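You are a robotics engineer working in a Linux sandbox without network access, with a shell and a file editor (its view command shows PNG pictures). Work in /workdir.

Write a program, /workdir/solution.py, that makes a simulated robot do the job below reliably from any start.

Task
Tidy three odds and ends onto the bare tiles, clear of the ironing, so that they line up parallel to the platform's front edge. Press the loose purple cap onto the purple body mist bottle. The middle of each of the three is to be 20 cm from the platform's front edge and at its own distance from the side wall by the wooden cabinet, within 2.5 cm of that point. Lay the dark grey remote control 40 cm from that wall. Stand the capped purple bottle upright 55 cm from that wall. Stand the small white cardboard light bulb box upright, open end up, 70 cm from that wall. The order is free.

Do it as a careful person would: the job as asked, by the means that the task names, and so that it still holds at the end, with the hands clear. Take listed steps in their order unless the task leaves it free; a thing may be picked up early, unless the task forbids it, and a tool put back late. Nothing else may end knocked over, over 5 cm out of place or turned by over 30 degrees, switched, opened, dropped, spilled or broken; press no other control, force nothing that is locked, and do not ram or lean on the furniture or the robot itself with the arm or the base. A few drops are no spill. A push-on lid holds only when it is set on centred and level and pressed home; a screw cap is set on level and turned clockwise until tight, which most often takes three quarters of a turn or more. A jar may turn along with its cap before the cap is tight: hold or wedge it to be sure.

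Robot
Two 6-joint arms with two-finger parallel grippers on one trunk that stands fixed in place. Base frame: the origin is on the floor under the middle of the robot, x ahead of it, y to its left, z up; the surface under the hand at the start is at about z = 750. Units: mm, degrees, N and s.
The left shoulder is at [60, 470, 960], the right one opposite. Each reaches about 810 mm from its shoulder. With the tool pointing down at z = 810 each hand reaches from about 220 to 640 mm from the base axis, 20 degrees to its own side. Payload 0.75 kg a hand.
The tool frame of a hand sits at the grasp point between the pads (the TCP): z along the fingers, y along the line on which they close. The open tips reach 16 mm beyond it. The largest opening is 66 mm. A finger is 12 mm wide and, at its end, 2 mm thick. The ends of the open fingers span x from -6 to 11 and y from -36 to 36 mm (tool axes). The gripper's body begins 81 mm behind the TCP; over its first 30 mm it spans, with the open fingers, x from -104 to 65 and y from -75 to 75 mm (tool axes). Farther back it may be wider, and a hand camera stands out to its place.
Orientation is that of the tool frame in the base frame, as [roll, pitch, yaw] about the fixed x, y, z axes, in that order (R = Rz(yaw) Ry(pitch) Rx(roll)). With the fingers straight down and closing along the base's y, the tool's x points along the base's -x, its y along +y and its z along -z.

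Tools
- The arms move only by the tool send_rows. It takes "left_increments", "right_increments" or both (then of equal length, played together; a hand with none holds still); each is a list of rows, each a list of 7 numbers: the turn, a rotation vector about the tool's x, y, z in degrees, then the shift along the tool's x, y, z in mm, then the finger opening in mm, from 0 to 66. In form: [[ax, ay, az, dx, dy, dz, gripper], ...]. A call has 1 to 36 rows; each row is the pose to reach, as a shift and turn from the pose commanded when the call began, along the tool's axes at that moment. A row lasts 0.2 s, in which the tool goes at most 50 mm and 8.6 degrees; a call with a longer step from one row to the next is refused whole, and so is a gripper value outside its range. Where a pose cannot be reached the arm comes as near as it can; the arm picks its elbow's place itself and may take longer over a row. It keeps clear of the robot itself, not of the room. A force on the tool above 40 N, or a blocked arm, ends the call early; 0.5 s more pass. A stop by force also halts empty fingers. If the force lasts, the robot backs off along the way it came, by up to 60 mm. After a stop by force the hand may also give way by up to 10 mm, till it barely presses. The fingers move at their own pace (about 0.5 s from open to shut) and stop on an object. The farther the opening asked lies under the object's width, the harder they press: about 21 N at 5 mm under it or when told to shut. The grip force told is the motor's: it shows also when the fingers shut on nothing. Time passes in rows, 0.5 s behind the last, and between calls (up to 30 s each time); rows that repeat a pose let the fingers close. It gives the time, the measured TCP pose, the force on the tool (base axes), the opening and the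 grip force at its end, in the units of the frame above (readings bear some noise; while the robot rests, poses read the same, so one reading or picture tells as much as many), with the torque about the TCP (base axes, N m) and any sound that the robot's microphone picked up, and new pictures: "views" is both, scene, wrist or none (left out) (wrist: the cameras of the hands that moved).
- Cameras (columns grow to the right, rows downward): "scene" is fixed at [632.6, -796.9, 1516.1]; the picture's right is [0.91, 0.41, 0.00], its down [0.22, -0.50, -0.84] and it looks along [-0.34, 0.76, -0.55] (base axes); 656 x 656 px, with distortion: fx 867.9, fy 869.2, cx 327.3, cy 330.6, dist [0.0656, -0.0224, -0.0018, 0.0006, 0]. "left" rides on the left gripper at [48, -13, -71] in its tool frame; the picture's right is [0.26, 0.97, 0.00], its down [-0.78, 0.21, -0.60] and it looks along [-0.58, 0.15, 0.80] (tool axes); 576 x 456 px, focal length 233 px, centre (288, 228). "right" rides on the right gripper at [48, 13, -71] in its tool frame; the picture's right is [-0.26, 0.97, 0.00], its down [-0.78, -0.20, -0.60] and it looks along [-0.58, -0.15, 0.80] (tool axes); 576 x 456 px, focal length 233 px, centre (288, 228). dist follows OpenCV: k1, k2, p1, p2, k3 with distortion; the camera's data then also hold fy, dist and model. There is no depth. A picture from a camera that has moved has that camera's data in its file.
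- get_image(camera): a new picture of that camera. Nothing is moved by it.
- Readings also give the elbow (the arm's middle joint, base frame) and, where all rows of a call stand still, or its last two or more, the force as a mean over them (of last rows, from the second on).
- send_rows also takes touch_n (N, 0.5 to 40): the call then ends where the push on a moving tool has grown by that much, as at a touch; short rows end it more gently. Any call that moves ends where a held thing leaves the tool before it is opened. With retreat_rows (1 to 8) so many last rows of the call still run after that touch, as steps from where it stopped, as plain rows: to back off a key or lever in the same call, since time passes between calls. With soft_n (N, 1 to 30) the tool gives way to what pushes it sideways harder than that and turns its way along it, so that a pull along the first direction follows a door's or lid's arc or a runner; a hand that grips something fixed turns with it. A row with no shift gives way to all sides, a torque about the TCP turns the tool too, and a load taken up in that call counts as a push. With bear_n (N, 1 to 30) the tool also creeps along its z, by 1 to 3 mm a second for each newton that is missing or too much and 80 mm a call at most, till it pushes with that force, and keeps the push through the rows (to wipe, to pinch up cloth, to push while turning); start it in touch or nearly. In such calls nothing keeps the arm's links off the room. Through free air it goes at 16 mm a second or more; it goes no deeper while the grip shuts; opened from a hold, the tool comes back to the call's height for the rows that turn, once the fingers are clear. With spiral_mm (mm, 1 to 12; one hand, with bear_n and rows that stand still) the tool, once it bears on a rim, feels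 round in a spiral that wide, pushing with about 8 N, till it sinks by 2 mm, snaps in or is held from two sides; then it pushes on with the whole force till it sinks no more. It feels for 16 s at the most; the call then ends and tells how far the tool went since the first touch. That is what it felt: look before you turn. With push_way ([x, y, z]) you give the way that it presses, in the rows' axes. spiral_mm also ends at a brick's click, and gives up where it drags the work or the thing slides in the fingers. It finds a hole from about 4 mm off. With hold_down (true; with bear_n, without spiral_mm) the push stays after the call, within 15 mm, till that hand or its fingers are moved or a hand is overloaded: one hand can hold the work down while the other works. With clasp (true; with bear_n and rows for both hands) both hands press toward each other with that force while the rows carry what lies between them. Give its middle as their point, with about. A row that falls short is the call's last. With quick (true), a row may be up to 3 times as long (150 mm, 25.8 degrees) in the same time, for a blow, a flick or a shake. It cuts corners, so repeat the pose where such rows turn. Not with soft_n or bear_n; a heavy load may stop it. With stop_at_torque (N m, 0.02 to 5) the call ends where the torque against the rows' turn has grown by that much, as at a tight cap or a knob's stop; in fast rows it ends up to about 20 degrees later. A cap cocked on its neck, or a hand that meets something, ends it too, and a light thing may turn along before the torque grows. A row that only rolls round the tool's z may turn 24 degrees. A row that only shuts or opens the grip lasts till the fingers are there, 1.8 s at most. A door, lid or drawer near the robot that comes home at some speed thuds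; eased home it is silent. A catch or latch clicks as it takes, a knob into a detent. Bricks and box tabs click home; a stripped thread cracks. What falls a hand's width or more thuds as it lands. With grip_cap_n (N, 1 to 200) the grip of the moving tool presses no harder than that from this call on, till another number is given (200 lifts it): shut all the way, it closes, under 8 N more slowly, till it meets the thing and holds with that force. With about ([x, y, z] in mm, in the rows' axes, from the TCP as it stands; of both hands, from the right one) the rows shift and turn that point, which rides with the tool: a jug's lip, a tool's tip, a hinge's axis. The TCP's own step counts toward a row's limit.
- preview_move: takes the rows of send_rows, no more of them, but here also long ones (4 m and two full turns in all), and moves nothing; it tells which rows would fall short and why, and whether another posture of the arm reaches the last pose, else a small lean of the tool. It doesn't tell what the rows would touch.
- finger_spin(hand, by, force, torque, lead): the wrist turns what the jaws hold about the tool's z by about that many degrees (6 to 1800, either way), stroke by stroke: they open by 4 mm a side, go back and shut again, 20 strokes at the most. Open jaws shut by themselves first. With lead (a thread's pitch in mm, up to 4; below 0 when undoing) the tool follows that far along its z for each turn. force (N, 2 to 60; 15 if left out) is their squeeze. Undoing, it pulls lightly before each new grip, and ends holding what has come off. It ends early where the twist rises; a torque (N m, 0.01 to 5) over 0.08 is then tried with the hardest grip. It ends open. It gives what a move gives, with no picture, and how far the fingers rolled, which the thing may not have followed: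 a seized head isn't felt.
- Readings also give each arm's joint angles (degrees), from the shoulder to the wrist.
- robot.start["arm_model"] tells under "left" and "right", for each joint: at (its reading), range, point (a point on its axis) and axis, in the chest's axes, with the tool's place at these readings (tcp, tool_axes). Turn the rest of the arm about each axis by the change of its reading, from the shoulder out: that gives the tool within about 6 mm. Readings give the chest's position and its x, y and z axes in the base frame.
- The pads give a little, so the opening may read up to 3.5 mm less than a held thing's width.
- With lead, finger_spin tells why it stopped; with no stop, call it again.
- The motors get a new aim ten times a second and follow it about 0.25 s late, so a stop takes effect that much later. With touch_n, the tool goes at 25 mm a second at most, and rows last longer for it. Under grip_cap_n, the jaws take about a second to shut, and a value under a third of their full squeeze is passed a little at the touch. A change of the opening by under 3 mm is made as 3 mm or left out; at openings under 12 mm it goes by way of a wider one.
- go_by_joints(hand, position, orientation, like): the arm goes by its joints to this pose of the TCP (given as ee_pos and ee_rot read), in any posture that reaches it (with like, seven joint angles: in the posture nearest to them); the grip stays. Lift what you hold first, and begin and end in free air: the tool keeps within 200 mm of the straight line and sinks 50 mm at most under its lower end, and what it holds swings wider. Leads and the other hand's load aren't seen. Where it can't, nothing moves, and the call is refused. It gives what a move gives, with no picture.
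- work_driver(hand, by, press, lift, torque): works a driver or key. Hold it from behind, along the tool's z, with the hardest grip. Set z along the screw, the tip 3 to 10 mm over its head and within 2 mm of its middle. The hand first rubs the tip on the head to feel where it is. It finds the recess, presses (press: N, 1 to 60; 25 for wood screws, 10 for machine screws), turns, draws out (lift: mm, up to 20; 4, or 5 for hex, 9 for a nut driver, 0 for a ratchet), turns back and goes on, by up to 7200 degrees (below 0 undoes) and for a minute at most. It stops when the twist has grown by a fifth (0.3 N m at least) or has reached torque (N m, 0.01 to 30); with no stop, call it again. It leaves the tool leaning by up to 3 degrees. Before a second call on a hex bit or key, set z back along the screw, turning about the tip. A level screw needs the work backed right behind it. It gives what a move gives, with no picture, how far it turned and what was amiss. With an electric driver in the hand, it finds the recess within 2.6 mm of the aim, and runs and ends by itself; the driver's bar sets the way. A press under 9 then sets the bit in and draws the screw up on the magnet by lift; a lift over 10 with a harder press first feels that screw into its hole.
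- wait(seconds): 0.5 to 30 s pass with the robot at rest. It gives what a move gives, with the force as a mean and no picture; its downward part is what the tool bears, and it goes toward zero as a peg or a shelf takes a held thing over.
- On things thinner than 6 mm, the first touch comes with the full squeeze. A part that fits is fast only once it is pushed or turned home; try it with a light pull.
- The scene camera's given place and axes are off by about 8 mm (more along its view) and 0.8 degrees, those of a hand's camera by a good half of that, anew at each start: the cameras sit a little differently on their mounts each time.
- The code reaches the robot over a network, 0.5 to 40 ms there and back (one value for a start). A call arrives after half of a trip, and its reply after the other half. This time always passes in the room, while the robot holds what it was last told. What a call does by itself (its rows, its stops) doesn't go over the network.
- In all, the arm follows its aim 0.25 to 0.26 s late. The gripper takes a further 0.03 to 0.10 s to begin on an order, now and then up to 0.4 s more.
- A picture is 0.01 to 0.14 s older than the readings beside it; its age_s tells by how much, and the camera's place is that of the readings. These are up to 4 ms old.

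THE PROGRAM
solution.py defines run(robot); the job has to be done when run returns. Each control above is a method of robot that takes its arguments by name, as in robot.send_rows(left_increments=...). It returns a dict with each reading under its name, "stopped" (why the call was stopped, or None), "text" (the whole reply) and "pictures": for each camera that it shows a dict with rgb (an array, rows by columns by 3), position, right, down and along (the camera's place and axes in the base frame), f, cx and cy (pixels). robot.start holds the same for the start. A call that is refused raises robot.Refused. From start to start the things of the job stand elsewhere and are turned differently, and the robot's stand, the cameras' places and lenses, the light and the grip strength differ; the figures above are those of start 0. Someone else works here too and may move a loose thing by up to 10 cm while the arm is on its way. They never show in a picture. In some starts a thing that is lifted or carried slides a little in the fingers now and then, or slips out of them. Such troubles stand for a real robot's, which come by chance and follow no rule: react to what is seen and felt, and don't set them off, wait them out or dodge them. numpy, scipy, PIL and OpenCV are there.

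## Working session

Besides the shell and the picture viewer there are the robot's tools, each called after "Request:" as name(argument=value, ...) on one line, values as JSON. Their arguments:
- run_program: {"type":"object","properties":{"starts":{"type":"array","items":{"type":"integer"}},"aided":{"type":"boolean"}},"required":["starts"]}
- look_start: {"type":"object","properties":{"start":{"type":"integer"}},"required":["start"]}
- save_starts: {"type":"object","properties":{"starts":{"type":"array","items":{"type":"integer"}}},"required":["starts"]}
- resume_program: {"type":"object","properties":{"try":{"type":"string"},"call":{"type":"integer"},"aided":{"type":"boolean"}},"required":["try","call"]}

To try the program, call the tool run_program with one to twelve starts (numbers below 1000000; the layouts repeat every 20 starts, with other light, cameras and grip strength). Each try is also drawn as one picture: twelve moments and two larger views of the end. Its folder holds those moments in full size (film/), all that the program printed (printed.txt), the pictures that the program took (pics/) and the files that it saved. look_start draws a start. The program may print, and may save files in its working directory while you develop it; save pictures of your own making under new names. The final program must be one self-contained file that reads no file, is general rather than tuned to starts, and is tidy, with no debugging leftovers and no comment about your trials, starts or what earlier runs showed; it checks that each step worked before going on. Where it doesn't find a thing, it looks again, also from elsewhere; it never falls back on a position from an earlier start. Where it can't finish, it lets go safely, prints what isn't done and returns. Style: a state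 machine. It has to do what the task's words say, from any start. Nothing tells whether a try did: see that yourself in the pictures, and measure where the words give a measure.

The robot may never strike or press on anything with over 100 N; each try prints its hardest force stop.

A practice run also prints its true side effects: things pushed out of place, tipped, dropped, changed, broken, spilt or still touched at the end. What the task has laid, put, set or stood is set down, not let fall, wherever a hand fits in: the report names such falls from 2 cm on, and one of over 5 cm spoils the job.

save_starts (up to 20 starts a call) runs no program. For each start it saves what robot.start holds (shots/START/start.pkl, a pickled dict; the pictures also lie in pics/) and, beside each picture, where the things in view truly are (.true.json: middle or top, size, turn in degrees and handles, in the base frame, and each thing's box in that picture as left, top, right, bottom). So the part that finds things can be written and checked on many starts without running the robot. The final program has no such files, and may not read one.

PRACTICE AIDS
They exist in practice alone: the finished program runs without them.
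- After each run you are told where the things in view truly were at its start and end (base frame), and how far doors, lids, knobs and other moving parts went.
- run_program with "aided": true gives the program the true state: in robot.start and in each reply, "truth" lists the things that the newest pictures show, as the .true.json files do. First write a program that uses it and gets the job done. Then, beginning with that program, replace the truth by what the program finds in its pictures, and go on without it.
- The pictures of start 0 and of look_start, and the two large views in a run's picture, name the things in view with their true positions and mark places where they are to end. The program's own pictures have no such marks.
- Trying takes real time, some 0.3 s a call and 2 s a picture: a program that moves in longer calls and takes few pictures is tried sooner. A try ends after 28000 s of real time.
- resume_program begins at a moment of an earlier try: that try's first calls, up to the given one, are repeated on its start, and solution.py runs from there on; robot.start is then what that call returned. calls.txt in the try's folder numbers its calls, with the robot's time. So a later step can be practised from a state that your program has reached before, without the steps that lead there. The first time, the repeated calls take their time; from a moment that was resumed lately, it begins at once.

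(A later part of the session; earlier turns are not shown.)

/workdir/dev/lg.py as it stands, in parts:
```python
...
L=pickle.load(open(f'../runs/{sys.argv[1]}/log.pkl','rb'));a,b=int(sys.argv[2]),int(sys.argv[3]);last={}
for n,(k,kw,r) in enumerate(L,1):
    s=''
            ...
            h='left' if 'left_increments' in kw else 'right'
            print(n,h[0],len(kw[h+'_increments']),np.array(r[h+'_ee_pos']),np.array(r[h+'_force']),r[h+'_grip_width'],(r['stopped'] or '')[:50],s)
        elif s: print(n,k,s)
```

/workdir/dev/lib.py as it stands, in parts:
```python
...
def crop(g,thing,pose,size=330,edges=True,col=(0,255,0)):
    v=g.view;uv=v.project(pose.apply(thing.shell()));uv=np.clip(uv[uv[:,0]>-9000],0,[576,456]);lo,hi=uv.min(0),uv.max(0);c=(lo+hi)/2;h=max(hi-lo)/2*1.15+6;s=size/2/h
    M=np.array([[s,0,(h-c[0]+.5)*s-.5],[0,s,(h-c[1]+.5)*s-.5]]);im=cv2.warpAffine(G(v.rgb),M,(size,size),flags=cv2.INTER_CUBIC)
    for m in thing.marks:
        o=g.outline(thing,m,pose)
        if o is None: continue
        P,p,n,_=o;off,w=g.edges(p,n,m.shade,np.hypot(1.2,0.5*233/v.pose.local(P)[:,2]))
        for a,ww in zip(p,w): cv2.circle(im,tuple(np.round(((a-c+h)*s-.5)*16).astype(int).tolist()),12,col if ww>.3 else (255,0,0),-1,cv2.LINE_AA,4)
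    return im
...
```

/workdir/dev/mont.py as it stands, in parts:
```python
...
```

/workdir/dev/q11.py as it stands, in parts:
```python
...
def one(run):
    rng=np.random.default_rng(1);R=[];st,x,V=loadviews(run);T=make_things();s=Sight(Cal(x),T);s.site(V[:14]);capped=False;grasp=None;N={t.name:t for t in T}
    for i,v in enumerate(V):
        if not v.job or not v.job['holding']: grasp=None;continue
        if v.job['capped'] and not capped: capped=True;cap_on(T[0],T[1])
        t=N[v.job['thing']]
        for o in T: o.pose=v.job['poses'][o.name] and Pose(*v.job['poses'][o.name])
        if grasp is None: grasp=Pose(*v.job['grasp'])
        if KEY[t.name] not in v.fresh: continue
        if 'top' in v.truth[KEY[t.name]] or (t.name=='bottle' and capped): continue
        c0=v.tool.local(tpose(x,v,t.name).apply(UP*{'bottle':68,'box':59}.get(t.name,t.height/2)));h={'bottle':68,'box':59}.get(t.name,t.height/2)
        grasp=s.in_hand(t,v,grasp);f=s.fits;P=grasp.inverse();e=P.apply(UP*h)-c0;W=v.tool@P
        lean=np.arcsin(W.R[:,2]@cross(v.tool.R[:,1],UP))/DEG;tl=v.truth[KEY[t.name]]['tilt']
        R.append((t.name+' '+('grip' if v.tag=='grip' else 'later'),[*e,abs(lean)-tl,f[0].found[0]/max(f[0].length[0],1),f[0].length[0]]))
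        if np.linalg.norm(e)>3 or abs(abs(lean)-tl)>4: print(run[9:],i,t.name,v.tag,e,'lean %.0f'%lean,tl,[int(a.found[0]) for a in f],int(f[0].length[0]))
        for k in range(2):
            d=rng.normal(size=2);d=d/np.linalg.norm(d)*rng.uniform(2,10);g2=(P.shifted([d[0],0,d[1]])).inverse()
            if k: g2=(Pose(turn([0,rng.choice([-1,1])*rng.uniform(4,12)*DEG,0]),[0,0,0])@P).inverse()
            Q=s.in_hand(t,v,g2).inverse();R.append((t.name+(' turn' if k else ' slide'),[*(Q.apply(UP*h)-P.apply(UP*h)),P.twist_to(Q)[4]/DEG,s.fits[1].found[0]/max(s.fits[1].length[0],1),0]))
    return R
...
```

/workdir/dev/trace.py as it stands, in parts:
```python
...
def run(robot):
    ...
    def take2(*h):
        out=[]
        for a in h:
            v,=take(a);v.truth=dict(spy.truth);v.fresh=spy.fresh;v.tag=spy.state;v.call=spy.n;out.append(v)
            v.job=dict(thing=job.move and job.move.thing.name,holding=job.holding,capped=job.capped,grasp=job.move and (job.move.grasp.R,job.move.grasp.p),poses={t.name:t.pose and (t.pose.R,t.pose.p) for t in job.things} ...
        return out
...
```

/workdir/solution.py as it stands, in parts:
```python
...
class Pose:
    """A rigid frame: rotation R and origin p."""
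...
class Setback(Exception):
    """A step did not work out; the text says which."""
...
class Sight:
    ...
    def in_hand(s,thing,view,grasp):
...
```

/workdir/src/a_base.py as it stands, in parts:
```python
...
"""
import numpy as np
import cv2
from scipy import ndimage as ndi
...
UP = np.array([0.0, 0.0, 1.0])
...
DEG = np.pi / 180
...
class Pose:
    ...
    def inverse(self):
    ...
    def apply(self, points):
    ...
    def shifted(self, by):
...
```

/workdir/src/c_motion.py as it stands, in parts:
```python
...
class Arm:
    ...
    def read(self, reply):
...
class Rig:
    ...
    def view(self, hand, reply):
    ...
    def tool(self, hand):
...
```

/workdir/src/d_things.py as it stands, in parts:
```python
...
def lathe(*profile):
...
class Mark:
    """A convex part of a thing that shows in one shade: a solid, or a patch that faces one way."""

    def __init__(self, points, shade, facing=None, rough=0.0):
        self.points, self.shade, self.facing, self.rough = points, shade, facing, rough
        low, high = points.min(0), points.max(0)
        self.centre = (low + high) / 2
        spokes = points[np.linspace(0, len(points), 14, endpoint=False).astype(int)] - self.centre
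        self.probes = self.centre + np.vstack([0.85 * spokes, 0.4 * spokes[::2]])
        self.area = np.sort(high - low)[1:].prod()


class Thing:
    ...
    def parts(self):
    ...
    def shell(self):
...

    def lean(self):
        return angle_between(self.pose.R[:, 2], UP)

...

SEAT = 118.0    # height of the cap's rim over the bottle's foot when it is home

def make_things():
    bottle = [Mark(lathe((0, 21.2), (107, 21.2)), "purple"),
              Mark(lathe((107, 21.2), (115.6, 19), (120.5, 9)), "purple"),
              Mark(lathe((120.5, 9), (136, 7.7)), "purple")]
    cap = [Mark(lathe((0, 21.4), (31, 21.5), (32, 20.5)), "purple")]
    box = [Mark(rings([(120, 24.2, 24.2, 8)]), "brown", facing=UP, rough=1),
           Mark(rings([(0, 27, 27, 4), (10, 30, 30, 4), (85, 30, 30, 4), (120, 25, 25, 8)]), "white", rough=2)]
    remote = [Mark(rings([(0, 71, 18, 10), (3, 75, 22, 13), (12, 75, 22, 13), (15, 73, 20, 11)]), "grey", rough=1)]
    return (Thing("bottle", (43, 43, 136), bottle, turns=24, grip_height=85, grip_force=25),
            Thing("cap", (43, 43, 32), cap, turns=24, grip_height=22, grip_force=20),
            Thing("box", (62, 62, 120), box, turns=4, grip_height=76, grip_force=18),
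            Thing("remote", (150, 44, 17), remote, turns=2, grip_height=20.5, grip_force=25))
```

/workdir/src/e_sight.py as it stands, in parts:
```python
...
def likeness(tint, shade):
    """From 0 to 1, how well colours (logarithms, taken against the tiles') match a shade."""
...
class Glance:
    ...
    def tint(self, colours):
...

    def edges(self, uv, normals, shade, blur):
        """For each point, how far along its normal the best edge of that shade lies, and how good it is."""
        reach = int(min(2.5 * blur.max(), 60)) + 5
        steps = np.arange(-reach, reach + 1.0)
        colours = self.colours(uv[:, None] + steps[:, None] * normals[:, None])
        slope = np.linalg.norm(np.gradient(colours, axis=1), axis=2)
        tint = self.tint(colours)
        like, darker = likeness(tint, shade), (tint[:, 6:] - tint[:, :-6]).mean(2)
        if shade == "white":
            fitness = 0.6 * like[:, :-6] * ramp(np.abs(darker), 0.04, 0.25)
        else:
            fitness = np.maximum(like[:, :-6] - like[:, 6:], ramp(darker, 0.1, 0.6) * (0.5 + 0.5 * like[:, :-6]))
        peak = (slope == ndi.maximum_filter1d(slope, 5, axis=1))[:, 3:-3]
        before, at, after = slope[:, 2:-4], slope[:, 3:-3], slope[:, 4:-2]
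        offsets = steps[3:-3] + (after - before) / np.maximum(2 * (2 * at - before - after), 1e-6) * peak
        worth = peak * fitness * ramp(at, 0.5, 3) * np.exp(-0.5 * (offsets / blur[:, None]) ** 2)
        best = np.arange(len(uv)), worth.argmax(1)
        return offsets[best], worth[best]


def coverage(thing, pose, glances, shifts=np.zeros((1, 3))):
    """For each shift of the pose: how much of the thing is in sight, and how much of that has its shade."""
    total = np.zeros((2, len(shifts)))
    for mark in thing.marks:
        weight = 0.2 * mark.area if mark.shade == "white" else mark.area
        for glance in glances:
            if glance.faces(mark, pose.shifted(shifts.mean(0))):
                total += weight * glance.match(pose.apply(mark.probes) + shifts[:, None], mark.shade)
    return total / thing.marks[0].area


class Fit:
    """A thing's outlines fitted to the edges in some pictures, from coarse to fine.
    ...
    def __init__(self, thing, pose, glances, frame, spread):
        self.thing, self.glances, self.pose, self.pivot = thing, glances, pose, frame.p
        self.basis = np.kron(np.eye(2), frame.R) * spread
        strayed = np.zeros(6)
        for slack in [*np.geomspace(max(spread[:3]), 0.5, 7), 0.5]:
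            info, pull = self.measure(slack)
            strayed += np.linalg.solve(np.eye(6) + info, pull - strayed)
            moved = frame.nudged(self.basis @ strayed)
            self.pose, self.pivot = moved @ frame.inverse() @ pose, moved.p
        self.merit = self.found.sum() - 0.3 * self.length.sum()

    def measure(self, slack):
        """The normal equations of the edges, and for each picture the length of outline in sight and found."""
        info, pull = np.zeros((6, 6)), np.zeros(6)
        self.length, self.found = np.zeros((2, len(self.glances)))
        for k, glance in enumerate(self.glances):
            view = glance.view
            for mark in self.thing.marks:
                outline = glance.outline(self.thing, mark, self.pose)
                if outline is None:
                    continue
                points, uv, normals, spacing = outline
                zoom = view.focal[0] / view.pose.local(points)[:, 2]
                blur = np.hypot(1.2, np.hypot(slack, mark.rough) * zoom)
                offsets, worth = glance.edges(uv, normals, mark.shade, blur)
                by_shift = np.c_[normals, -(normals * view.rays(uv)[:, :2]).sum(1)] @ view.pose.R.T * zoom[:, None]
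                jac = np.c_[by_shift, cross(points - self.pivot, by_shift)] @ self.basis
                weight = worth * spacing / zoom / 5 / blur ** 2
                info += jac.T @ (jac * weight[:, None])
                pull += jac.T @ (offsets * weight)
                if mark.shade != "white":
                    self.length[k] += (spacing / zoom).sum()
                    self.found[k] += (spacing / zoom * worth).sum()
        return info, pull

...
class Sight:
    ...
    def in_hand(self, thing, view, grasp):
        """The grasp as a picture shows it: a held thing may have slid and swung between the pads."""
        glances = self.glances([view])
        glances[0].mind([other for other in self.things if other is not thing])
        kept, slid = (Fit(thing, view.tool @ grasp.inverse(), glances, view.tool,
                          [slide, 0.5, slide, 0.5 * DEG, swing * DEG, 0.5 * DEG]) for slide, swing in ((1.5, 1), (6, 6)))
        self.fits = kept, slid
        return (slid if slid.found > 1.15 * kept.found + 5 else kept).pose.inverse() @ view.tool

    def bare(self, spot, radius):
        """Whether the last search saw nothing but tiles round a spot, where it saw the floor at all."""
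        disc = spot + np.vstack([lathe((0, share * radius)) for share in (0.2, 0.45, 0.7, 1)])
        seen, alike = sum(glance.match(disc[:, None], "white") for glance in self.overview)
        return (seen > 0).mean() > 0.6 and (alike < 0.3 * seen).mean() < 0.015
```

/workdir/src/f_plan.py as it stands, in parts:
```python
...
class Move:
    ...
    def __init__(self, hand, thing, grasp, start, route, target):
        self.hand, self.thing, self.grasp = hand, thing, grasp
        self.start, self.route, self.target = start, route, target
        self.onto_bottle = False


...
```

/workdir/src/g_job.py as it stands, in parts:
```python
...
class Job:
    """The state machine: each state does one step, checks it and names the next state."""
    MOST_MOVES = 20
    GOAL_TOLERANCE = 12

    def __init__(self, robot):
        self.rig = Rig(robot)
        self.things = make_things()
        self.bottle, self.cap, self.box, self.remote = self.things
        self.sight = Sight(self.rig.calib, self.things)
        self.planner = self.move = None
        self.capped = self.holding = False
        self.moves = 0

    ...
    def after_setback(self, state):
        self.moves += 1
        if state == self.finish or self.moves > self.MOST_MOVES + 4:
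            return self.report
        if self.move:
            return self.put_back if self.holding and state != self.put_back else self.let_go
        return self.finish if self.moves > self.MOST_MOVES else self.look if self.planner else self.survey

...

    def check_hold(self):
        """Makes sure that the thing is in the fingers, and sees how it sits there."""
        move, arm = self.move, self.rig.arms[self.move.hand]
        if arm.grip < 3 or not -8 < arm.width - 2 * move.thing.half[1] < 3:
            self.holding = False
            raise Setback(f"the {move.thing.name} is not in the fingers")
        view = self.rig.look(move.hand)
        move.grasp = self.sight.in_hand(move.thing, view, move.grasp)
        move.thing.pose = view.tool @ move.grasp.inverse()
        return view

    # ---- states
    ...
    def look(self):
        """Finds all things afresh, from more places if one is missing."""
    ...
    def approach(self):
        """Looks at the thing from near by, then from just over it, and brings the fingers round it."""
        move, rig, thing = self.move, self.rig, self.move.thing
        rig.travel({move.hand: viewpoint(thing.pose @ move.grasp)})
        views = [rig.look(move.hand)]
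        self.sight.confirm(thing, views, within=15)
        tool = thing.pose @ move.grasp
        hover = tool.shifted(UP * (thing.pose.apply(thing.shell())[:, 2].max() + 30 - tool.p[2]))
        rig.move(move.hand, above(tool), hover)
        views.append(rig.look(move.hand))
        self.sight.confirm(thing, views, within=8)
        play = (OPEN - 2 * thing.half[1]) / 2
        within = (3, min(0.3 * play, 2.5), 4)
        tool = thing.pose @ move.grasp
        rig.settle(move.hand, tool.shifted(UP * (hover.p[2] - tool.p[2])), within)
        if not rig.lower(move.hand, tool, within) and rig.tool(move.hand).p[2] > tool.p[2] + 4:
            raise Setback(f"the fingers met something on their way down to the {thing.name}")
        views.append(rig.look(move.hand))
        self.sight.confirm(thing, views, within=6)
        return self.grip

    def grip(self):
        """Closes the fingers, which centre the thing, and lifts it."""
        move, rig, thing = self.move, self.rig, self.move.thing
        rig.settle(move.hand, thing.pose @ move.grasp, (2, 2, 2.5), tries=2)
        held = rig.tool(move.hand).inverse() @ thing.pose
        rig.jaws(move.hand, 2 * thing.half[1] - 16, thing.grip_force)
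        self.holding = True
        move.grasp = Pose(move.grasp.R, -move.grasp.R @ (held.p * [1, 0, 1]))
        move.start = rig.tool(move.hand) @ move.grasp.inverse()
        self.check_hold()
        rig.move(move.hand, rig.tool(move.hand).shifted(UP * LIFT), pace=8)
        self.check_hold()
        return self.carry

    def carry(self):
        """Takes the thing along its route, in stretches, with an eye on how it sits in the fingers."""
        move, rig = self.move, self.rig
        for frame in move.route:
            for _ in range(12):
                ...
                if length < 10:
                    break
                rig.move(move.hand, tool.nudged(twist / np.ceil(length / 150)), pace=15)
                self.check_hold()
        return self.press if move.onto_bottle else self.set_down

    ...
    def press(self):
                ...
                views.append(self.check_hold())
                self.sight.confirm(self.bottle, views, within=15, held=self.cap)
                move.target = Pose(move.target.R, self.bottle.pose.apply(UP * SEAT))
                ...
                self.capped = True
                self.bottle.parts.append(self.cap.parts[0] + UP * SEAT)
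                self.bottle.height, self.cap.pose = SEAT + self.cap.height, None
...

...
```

```bash
cd /workdir; python - <<'EOF'
s=open('/workdir/src/d_things.py').read()
s=s.replace('''    """A convex part of a thing that shows in one shade: a solid, or a patch that faces one way."""

    def __init__(self, points, shade, facing=None, rough=0.0):
        self.points, self.shade, self.facing, self.rough = points, shade, facing, rough
''','''    """A convex part of a thing that shows in one shade: a solid, or a patch that faces one way.

    Its true outline may be off by rough; a faint one may be lighter or darker than what is round it.
    """

    def __init__(self, points, shade, facing=None, rough=0.0, faint=False):
        self.points, self.shade, self.facing, self.rough, self.faint = points, shade, facing, rough, faint
''').replace('"white", rough=2)','"white", rough=2, faint=True)').replace('''(32, 20.5)), "purple")]''','''(32, 20.5)), "purple"),
           Mark(lathe((31.6, 21)), "purple", facing=UP, rough=0.5, faint=True)]''')
s=s.replace('''    def lean(self):''','''    def squeezed(self, width):
        """A copy that is no wider across the grip than that."""
        twin, scale = copy.copy(self), [1, min(1, width / np.ptp(self.shell()[:, 1])), 1]
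        twin.marks = [Mark(m.points * scale, m.shade, m.facing, m.rough, m.faint) for m in self.marks]
        return twin

    def lean(self):''')
open('/workdir/src/d_things.py','w').write(s)
s=open('/workdir/src/a_base.py').read()
s=s.replace("import numpy as np\n","import copy\n\nimport numpy as np\n",1)
open('/workdir/src/a_base.py','w').write(s)
s=open('/workdir/src/e_sight.py').read()
s=s.replace('''    def edges(self, uv, normals, shade, blur):
        """For each point, how far along its normal the best edge of that shade lies, and how good it is."""''','''    def edges(self, uv, normals, mark, blur):
        """For each point, how far along its normal the mark's likeliest edge lies, and how good that is."""''')
s=s.replace("likeness(tint, shade), (tint[:, 6:]","likeness(tint, mark.shade), (tint[:, 6:]").replace('''        if shade == "white":
            fitness''','''        if mark.faint:
            fitness''').replace('0.2 * mark.area if mark.shade == "white" else mark.area','0.2 * mark.area if mark.faint else mark.area').replace("normals, mark.shade, blur)","normals, mark, blur)")
s=s.replace('''        self.merit = self.found.sum() - 0.3 * self.length.sum()
''','').replace('''        info, pull = np.zeros((6, 6)), np.zeros(6)
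''','''        info, pull, self.merit = np.zeros((6, 6)), np.zeros(6), 0
''').replace('''                weight = worth * spacing / zoom / 5 / blur ** 2
''','''                length = spacing / zoom
                weight = worth * length / 5 / blur ** 2
''').replace('''                if mark.shade != "white":
                    self.length[k] += (spacing / zoom).sum()
                    self.found[k] += (spacing / zoom * worth).sum()
''','''                self.merit += length @ (worth - (0.08 if mark.faint else 0.25))
                if not mark.faint:
                    self.length[k] += length.sum()
                    self.found[k] += length @ worth
''')
a=s.index("        kept, slid = (Fit(");b=s.index('    def bare(')
s=s[:a]+'''        shape = thing.squeezed(view.opening + 1.4)

        def fit(pose, slide, swing):
            return Fit(shape, pose, glances, view.tool, [slide, 0.5, slide, 0.5 * DEG, swing * DEG, 0.5 * DEG])

        pose = view.tool @ grasp.inverse()
        room = pose.apply(thing.shell())[:, 2].min() - self.calib.floor
        kept = fit(pose, 1, 0.5)
        slid = max((fit(pose.shifted(-UP * drop), 5, 6) for drop in np.arange(0, np.clip(room + 5, 1, 30), 7)),
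                   key=lambda fit: fit.merit)
        self.fits = kept, slid
        return (slid if slid.merit > kept.merit + 12 else kept).pose.inverse() @ view.tool

'''+s[b:]
open('/workdir/src/e_sight.py','w').write(s)
s=open('/workdir/dev/lib.py').read()
s=s.replace("g.edges(p,n,m.shade,","g.edges(p,n,m,");open('/workdir/dev/lib.py','w').write(s)
s=open('/workdir/dev/q11.py').read()
s=s.replace("[int(a.found[0]) for a in f]","[int(a.merit) for a in f]").replace("if np.linalg.norm(e)>3 or","if np.linalg.norm(e)>4 or").replace("d=rng.normal(size=2);d=d/np.linalg.norm(d)*rng.uniform(2,10);g2=(P.shifted([d[0],0,d[1]])).inverse()","g2=(P.shifted(v.tool.R[2]*rng.uniform(2,25)+[rng.normal(0,2),0,0])).inverse()");open('/workdir/dev/q11.py','w').write(s)
EOF
cd dev; export OMP_NUM_THREADS=1; python q11.py
```

```text
0 69 remote grip [-4.2  0.5  0.4] lean 2 0 [172, 183] 312
23 17 bottle grip [-4.2 -0.1  5.2] lean -4 3 [4, 23] 352
23 18 bottle grip [-4.9 -0.4  4.2] lean -5 3 [25, 44] 348
23 19 bottle carry [-5.2 -0.7  2. ] lean -6 3 [52, 51] 344
23 20 bottle set_down [-3.8 -0.6  1.3] lean -5 2 [62, 59] 344
31 69 remote grip [-4.4  1.6  2.1] lean -0 0 [104, 129] 312
31 70 remote grip [-3.8  2.3  3. ] lean -0 0 [174, 177] 309
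2 68 remote grip [-4.2 -0.6 -0.2] lean 2 0 [103, 117] 307
2 69 remote grip [-4.8  0.3  0.6] lean 2 0 [153, 159] 301
2 70 remote carry [-4.6 -0.1  1. ] lean 2 1 [148, 159] 304
2 71 remote carry [-4.5  0.   1.3] lean 1 0 [135, 145] 274
2 72 remote set_down [-5.   0.1  2.1] lean 1 0 [110, 103] 304
21 80 remote grip [-5.1  1.4 -0.1] lean 2 0 [93, 108] 310
26 17 bottle grip [-4.1  0.7  2.4] lean -5 3 [-1, 15] 348
26 18 bottle grip [-3.6  0.5  2.6] lean -5 2 [35, 35] 341
26 19 bottle carry [-4.  -0.6  1.8] lean -5 3 [26, 31] 341
26 21 bottle set_down [-4.2 -0.5  1.8] lean -6 2 [25, 27] 343
28 19 bottle carry [-3.9  0.7  0.6] lean -3 0 [49, 47] 346
28 61 remote grip [-3.8  0.2  1.4] lean 1 0 [169, 168] 309
bottle grip    28 mean [-1.36  0.23  0.67  0.68] sd [1.6  0.53 1.35 1.35] max [4.91 1.11 5.2  3.54] min [  0.13 312.71]
bottle later   37 mean [-1.39 -0.13  0.31  1.15] sd [1.76 0.58 0.8  1.39] max [5.21 1.28 2.02 3.51] min [  0.33 326.51]
bottle slide   65 mean [-0.76 -0.08  0.05 -0.89] sd [1.58 0.14 0.82 1.48] max [4.28 0.47 3.73 3.88] min [0.32 0.  ]
bottle turn    65 mean [-2.1  -0.14  0.86 -3.36] sd [2.41 0.24 1.69 2.6 ] max [10.01  0.56 12.19  9.95] min [0.26 0.  ]
box grip       28 mean [-0.21  0.05  0.23  0.45] sd [0.85 0.73 1.36 0.99] max [2.41 1.72 3.61 3.84] min [0. 0.]
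box later      40 mean [-0.69  0.13 -0.07  0.43] sd [1.06 0.58 1.37 1.07] max [3.06 1.49 3.33 3.86] min [0. 0.]
box slide      68 mean [-0.37 -0.04 -0.83  0.37] sd [1.25 0.06 3.83 0.86] max [ 7.39  0.29 23.76  4.05] min [0. 0.]
box turn       68 mean [-0.8  -0.04  0.13 -0.34] sd [1.87 0.1  1.17 4.32] max [ 6.11  0.36  5.8  11.46] min [0. 0.]
cap grip       28 mean [-0.23  0.11  0.09  0.13] sd [0.62 0.47 0.45 0.31] max [1.58 1.17 1.45 0.76] min [  0.43 105.25]
cap later      70 mean [-0.16  0.48 -0.12  0.06] sd [0.57 0.79 0.75 0.49] max [1.47 2.24 2.51 1.77] min [  0.23 104.87]
cap slide      98 mean [ 0.03 -0.   -0.05  0.07] sd [0.1  0.03 0.18 0.38] max [0.4  0.11 0.72 1.13] min [0.42 0.  ]
cap turn       98 mean [ 0.03  0.   -0.03  0.04] sd [0.1  0.03 0.17 0.7 ] max [0.38 0.12 0.58 3.24] min [0.42 0.  ]
remote grip    33 mean [-1.92  0.84  0.81  0.6 ] sd [1.59 0.61 0.85 0.76] max [5.11 2.26 2.98 2.34] min [  0.39 301.65]
remote later   44 mean [-1.56  0.5   1.15  0.22] sd [1.35 0.6  0.6  0.67] max [4.96 2.62 2.61 1.95] min [  0.54 274.06]
remote slide   77 mean [-0.66  0.03 -0.19  0.47] sd [1.84 0.08 0.77 1.03] max [9.17 0.3  2.8  4.83] min [0.55 0.  ]
remote turn    77 mean [0.11 0.05 0.02 0.36] sd [2.54 0.06 0.76 1.47] max [15.17  0.29  3.06  6.42] min [0.5 0. ]
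```

```bash
cd /workdir; python - <<'EOF'
s=open('/workdir/src/g_job.py').read()
s=s.replace('''    def check_hold(self):
        """Makes sure that the thing is in the fingers, and sees how it sits there."""
        move, arm = self.move, self.rig.arms[self.move.hand]
        if arm.grip < 3 or not -8 < arm.width - 2 * move.thing.half[1] < 3:
            self.holding = False
            raise Setback(f"the {move.thing.name} is not in the fingers")
        view = self.rig.look(move.hand)
        move.grasp = self.sight.in_hand(move.thing, view, move.grasp)
        move.thing.pose = view.tool @ move.grasp.inverse()
        return view
''','''    def in_fingers(self):
        arm = self.rig.arms[self.move.hand]
        return arm.grip > 3 and -8 < arm.width - 2 * self.move.thing.half[1] < 3

    def check_hold(self, most_slide=np.inf):
        """Makes sure that the thing is in the fingers, and sees how it sits there."""
        move = self.move
        if not self.in_fingers():
            raise Setback(f"the {move.thing.name} is not in the fingers")
        view = self.rig.look(move.hand)
        move.grasp = self.sight.in_hand(move.thing, view, move.grasp)
        move.thing.pose = view.tool @ move.grasp.inverse()
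        if np.linalg.norm(move.grasp.p - move.first_grasp.p) > most_slide:
            raise Setback(f"the {move.thing.name} has slid in the fingers")
        return view
''')
s=s.replace("return self.put_back if self.holding and state != self.put_back else self.let_go","return self.put_back if state != self.put_back and self.in_fingers() else self.let_go")
s=s.replace("self.capped = self.holding = False","self.capped = False").replace("        self.holding = True\n","").replace("        self.holding = False\n","")
s=s.replace("move.grasp = Pose(move.grasp.R, -move.grasp.R @ (held.p * [1, 0, 1]))","move.grasp = move.first_grasp = Pose(move.grasp.R, -move.grasp.R @ (held.p * [1, 0, 1]))")
s=s.replace('''pace=8)
        self.check_hold()
        return self.carry''','''pace=8)
        self.check_hold(self.MOST_SLIDE)
        return self.carry''').replace('''pace=15)
                self.check_hold()''','''pace=15)
                self.check_hold(self.MOST_SLIDE)''').replace("    GOAL_TOLERANCE = 12\n","    GOAL_TOLERANCE = 12\n    MOST_SLIDE = 13\n")
s=s.replace("within=15, held=self.cap)","within=15)")
s=s.replace("self.bottle.parts.append(self.cap.parts[0] + UP * SEAT)","self.bottle.marks[-1] = Mark(self.cap.parts[0] + UP * SEAT, \"purple\")")
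open('/workdir/src/g_job.py','w').write(s)
s=open('/workdir/src/d_things.py').read()
s=s.replace("SEAT = 118.0 ","SEAT = 117.5 ");open('/workdir/src/d_things.py','w').write(s)
s=open('/workdir/src/f_plan.py').read()
s=s.replace("        self.onto_bottle = False","        self.first_grasp, self.onto_bottle = grasp, False");open('/workdir/src/f_plan.py','w').write(s)
s=open('/workdir/dev/trace.py').read()
s=s.replace("holding=job.holding","holding=bool(job.move and job.in_fingers())")
open('/workdir/dev/trace.py','w').write(s)
s=open('/workdir/dev/lg.py').read()
s=s.replace("(k,kw,r) in","(k,kw,r,stt) in").replace("print(n,h[0],","print(n,stt[:5],h[0],");open('/workdir/dev/lg.py','w').write(s)
EOF
cat > build.sh <<'EOF'
#!/bin/bash
cd /workdir
if [ "$1" = final ]; then cat src/*.py > solution.py; else cat src/*.py dev/trace.py $2 > solution.py; fi
python -m py_compile solution.py && echo built
EOF
chmod +x build.sh; ./build.sh dev
```

```text
built
```

Request:
run_program(starts=[40,44,46,47], aided=true)

```text
start 40: the program ran to its end; ended at 272 s after 215 calls; force stops 0; side effects: none; picture: runs/016_start40/film.png
truly, at the start (base frame, mm): body mist bottle middle [432.0, 27.0, 818.0], turned 69.0 degrees; remote control middle [374.0, 424.0, 759.0], turned -70.0 degrees; tiled platform top [770.0, -70.0, 750.0], turned -90.0 degrees; light bulb box middle [262.0, -140.0, 809.0], turned 170.0 degrees; body mist cap middle [320.0, -50.0, 766.0], turned -90.0 degrees; pink eraser middle [300.0, -280.0, 755.0], turned -90.0 degrees
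truly, at the end (base frame, mm): body mist bottle middle [412.0, 130.0, 818.0], turned 72.0 degrees; remote control middle [411.0, 283.0, 759.0], turned -180.0 degrees; light bulb box middle [409.0, -18.0, 809.0], turned -180.0 degrees; body mist cap middle [412.0, 130.0, 883.0], turned -45.0 degrees; pink eraser middle [300.0, -280.0, 755.0], turned -90.0 degrees
MOVE 20 left bottle [434.  27.] az -45 t 15 -> [411. 132.] az -45 t 15 via 0
MOVE 63 left cap [322. -50.] az -90 t 22 -> [413. 131.] az -45 t 22 via 0
   # 96 ['heard: snap']
MOVE 111 right box [ 263. -140.] az 79 t 8 -> [411. -18.] az 90 t 7 via 0
MOVE 159 left remote [376. 424.] az 20 t -0 -> [411. 282.] az -90 t 0 via 0
approach: the remote is not where it was
MOVE 177 left remote [322. 345.] az 21 t 0 -> [411. 282.] az -90 t 0 via 0
All done.
cpu 38 pics 79

start 44: the program ran to its end; ended at 250 s after 199 calls; force stops 0; side effects: none; picture: runs/016_start44/film.png
truly, at the start (base frame, mm): body mist bottle middle [510.0, -113.0, 818.0], turned -108.0 degrees; remote control middle [342.0, 243.0, 759.0], turned -70.0 degrees; tiled platform top [820.0, -120.0, 750.0], turned -90.0 degrees; light bulb box middle [347.0, -225.0, 809.0], turned 59.0 degrees; body mist cap middle [370.0, -100.0, 766.0], turned -90.0 degrees; pink eraser middle [350.0, -330.0, 755.0], turned -90.0 degrees
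truly, at the end (base frame, mm): body mist bottle middle [457.0, 80.0, 818.0], turned -48.0 degrees; remote control middle [457.0, 230.0, 759.0], turned 180.0 degrees; light bulb box middle [458.0, -72.0, 809.0], turned 89.0 degrees; pink eraser middle [350.0, -330.0, 755.0], turned -90.0 degrees; body mist cap middle [457.0, 80.0, 883.0], turned -75.0 degrees
MOVE 20 right bottle [ 513. -115.] az 0 t 38 -> [462.  78.] az 60 t 38 via 0
MOVE 64 left cap [ 373. -101.] az -75 t 30 -> [461.  79.] az -60 t 30 via 0
   # 97 ['heard: snap']
MOVE 112 right box [ 350. -225.] az 58 t 8 -> [462. -72.] az 90 t 7 via 0
MOVE 161 left remote [347. 242.] az 20 t 7 -> [463. 228.] az -90 t 7 via 0
All done.
cpu 35 pics 73

start 46: the program ran to its end; ended at 285 s after 225 calls; force stops 0; side effects: none; picture: runs/016_start46/film.png
truly, at the start (base frame, mm): body mist bottle middle [478.0, 130.0, 819.0], turned -123.0 degrees; remote control middle [313.0, 401.0, 759.0], turned -70.0 degrees; tiled platform top [770.0, -20.0, 750.0], turned -90.0 degrees; light bulb box middle [405.0, -4.0, 809.0], turned -131.0 degrees; body mist cap middle [320.0, 0.0, 766.0], turned -90.0 degrees; pink eraser middle [300.0, -230.0, 755.0], turned -90.0 degrees
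truly, at the end (base frame, mm): body mist bottle middle [409.0, 183.0, 818.0], turned -126.0 degrees; remote control middle [408.0, 336.0, 759.0], turned 180.0 degrees; light bulb box middle [408.0, 34.0, 809.0], turned -90.0 degrees; body mist cap middle [409.0, 183.0, 883.0], turned -91.0 degrees; pink eraser middle [300.0, -230.0, 755.0], turned -90.0 degrees
MOVE 20 left bottle [475. 127.] az -45 t 17 -> [406. 181.] az -45 t 15 via 0
grip: the bottle is not in the fingers
MOVE 53 left bottle [472. 132.] az -45 t 17 -> [406. 181.] az -45 t 15 via 0
MOVE 93 left cap [317.  -2.] az -30 t 22 -> [406. 181.] az -30 t 22 via 0
   # 125 ['heard: snap']
MOVE 140 right box [402.  -6.] az 49 t 23 -> [405.  31.] az 90 t 22 via 0
MOVE 187 left remote [313. 399.] az 20 t 0 -> [407. 331.] az -90 t 0 via 0
All done.
cpu 42 pics 80

start 47: the program ran to its end; ended at 250 s after 201 calls; force stops 0; side effects: none; picture: runs/016_start47/film.png
truly, at the start (base frame, mm): body mist bottle middle [491.0, 31.0, 818.0], turned -36.0 degrees; remote control middle [455.0, 456.0, 759.0], turned -70.0 degrees; tiled platform top [820.0, -20.0, 750.0], turned -90.0 degrees; light bulb box middle [461.0, -58.0, 809.0], turned -66.0 degrees; body mist cap middle [370.0, 0.0, 766.0], turned -90.0 degrees; pink eraser middle [350.0, -230.0, 755.0], turned -90.0 degrees
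truly, at the end (base frame, mm): body mist bottle middle [457.0, 185.0, 818.0], turned -34.0 degrees; remote control middle [457.0, 337.0, 759.0], turned 180.0 degrees; light bulb box middle [458.0, 32.0, 809.0], turned 1.0 degrees; body mist cap middle [457.0, 185.0, 883.0], turned -90.0 degrees; pink eraser middle [350.0, -230.0, 755.0], turned -90.0 degrees
MOVE 20 left bottle [489.  33.] az -60 t 23 -> [455. 187.] az -60 t 22 via 0
MOVE 64 left cap [368.   2.] az -30 t 22 -> [456. 187.] az -30 t 22 via 0
   # 94 ['heard: snap']
MOVE 109 left box [ 405. -110.] az -62 t 30 -> [455.  37.] az -0 t 30 via 0
MOVE 163 left remote [453. 458.] az 20 t 7 -> [455. 337.] az -90 t 7 via 0
All done.
cpu 34 pics 72
```

```bash
cd /workdir/dev; cat ../runs/016_start47/states.txt; echo; python lg.py 016_start47 15 112 | grep -i "box" | head; ls ../runs/016_start47; echo; python lg.py 016_start46 28 46
```

```text
survey@0 decide@20 approach@20 grip@36 carry@40 set_down@44 let_go@50 look@55 decide@64 approach@64 grip@74 carry@78 press@84 let_go@95 look@100 decide@109 approach@109 grip@135 carry@139 set_down@143 let_go@149 look@154 decide@163 approach@163 grip@172 carry@176 set_down@180 let_go@186 look@191 decide@200 finish@200 report@201
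67 appro l 10 [371.4   1.1 811.1] [ 0.8 -3.2  6.2] 66.0   box((407.0, -112.0, 809.0), -61.0, 0)
calls.txt
film
film.png
fr.pkl
log.pkl
pics
printed.txt
solution.py
states.txt
views.pkl

28 appro l 2 [475.8 129.4 886.1] [ 2.9 -1.7  6.4] 66.0  
29 appro l 2 [476.9 129.6 878.3] [ 2.3 -2.8  5.6] 66.0  
30 appro l 2 [476.6 130.1 871.3] [ 2.4 -2.7  5.4] 66.0  
31 appro l 2 [476.8 130.1 862.6] [ 2.8 -2.8  5.6] 66.0  
32 appro l 2 [477.4 128.9 855.9] [ 2.  -2.3  5.4] 66.0  
33 appro l 2 [477.1 128.9 849.5] [ 2.5 -3.7  6.8] 66.0  
34 appro l 2 [477.2 129.2 842.7] [ 2.6 -3.   6.3] 66.0  
35 appro l 2 [476.7 130.6 834.9] [ 2.6 -1.2  5.3] 66.0  
37 grip l 5 [476.3 130.6 833.2] [-4.8  4.3  4.2] 41.9  
39 grip l 4 [474.1 132.7 853.3] [-0.8  0.1 -9.4] 43.4   bottle((475.0, 135.0, 819.0), -125.0, 3)
40 let_g l 5 [474.8 132.  854.7] [ 1.8 -2.  -6.9] 66.0  
41 let_g l 2 [474.6 132.2 866.3] [-1.   1.1 -8.5] 66.0  
42 let_g l 3 [474.3 132.  879.1] [-0.4  0.9 -8.5] 66.0  
43 let_g l 4 [474.7 131.7 899.4] [-0.9  0.  -8.5] 66.0  
44 let_g l 2 [475.  133.1 929.2] [ 0.3  0.4 -8.7] 66.0  
45 look l 22 [ 382.2  302.2 1091.3] [12.1 -7.8  4.4] 66.0  
```

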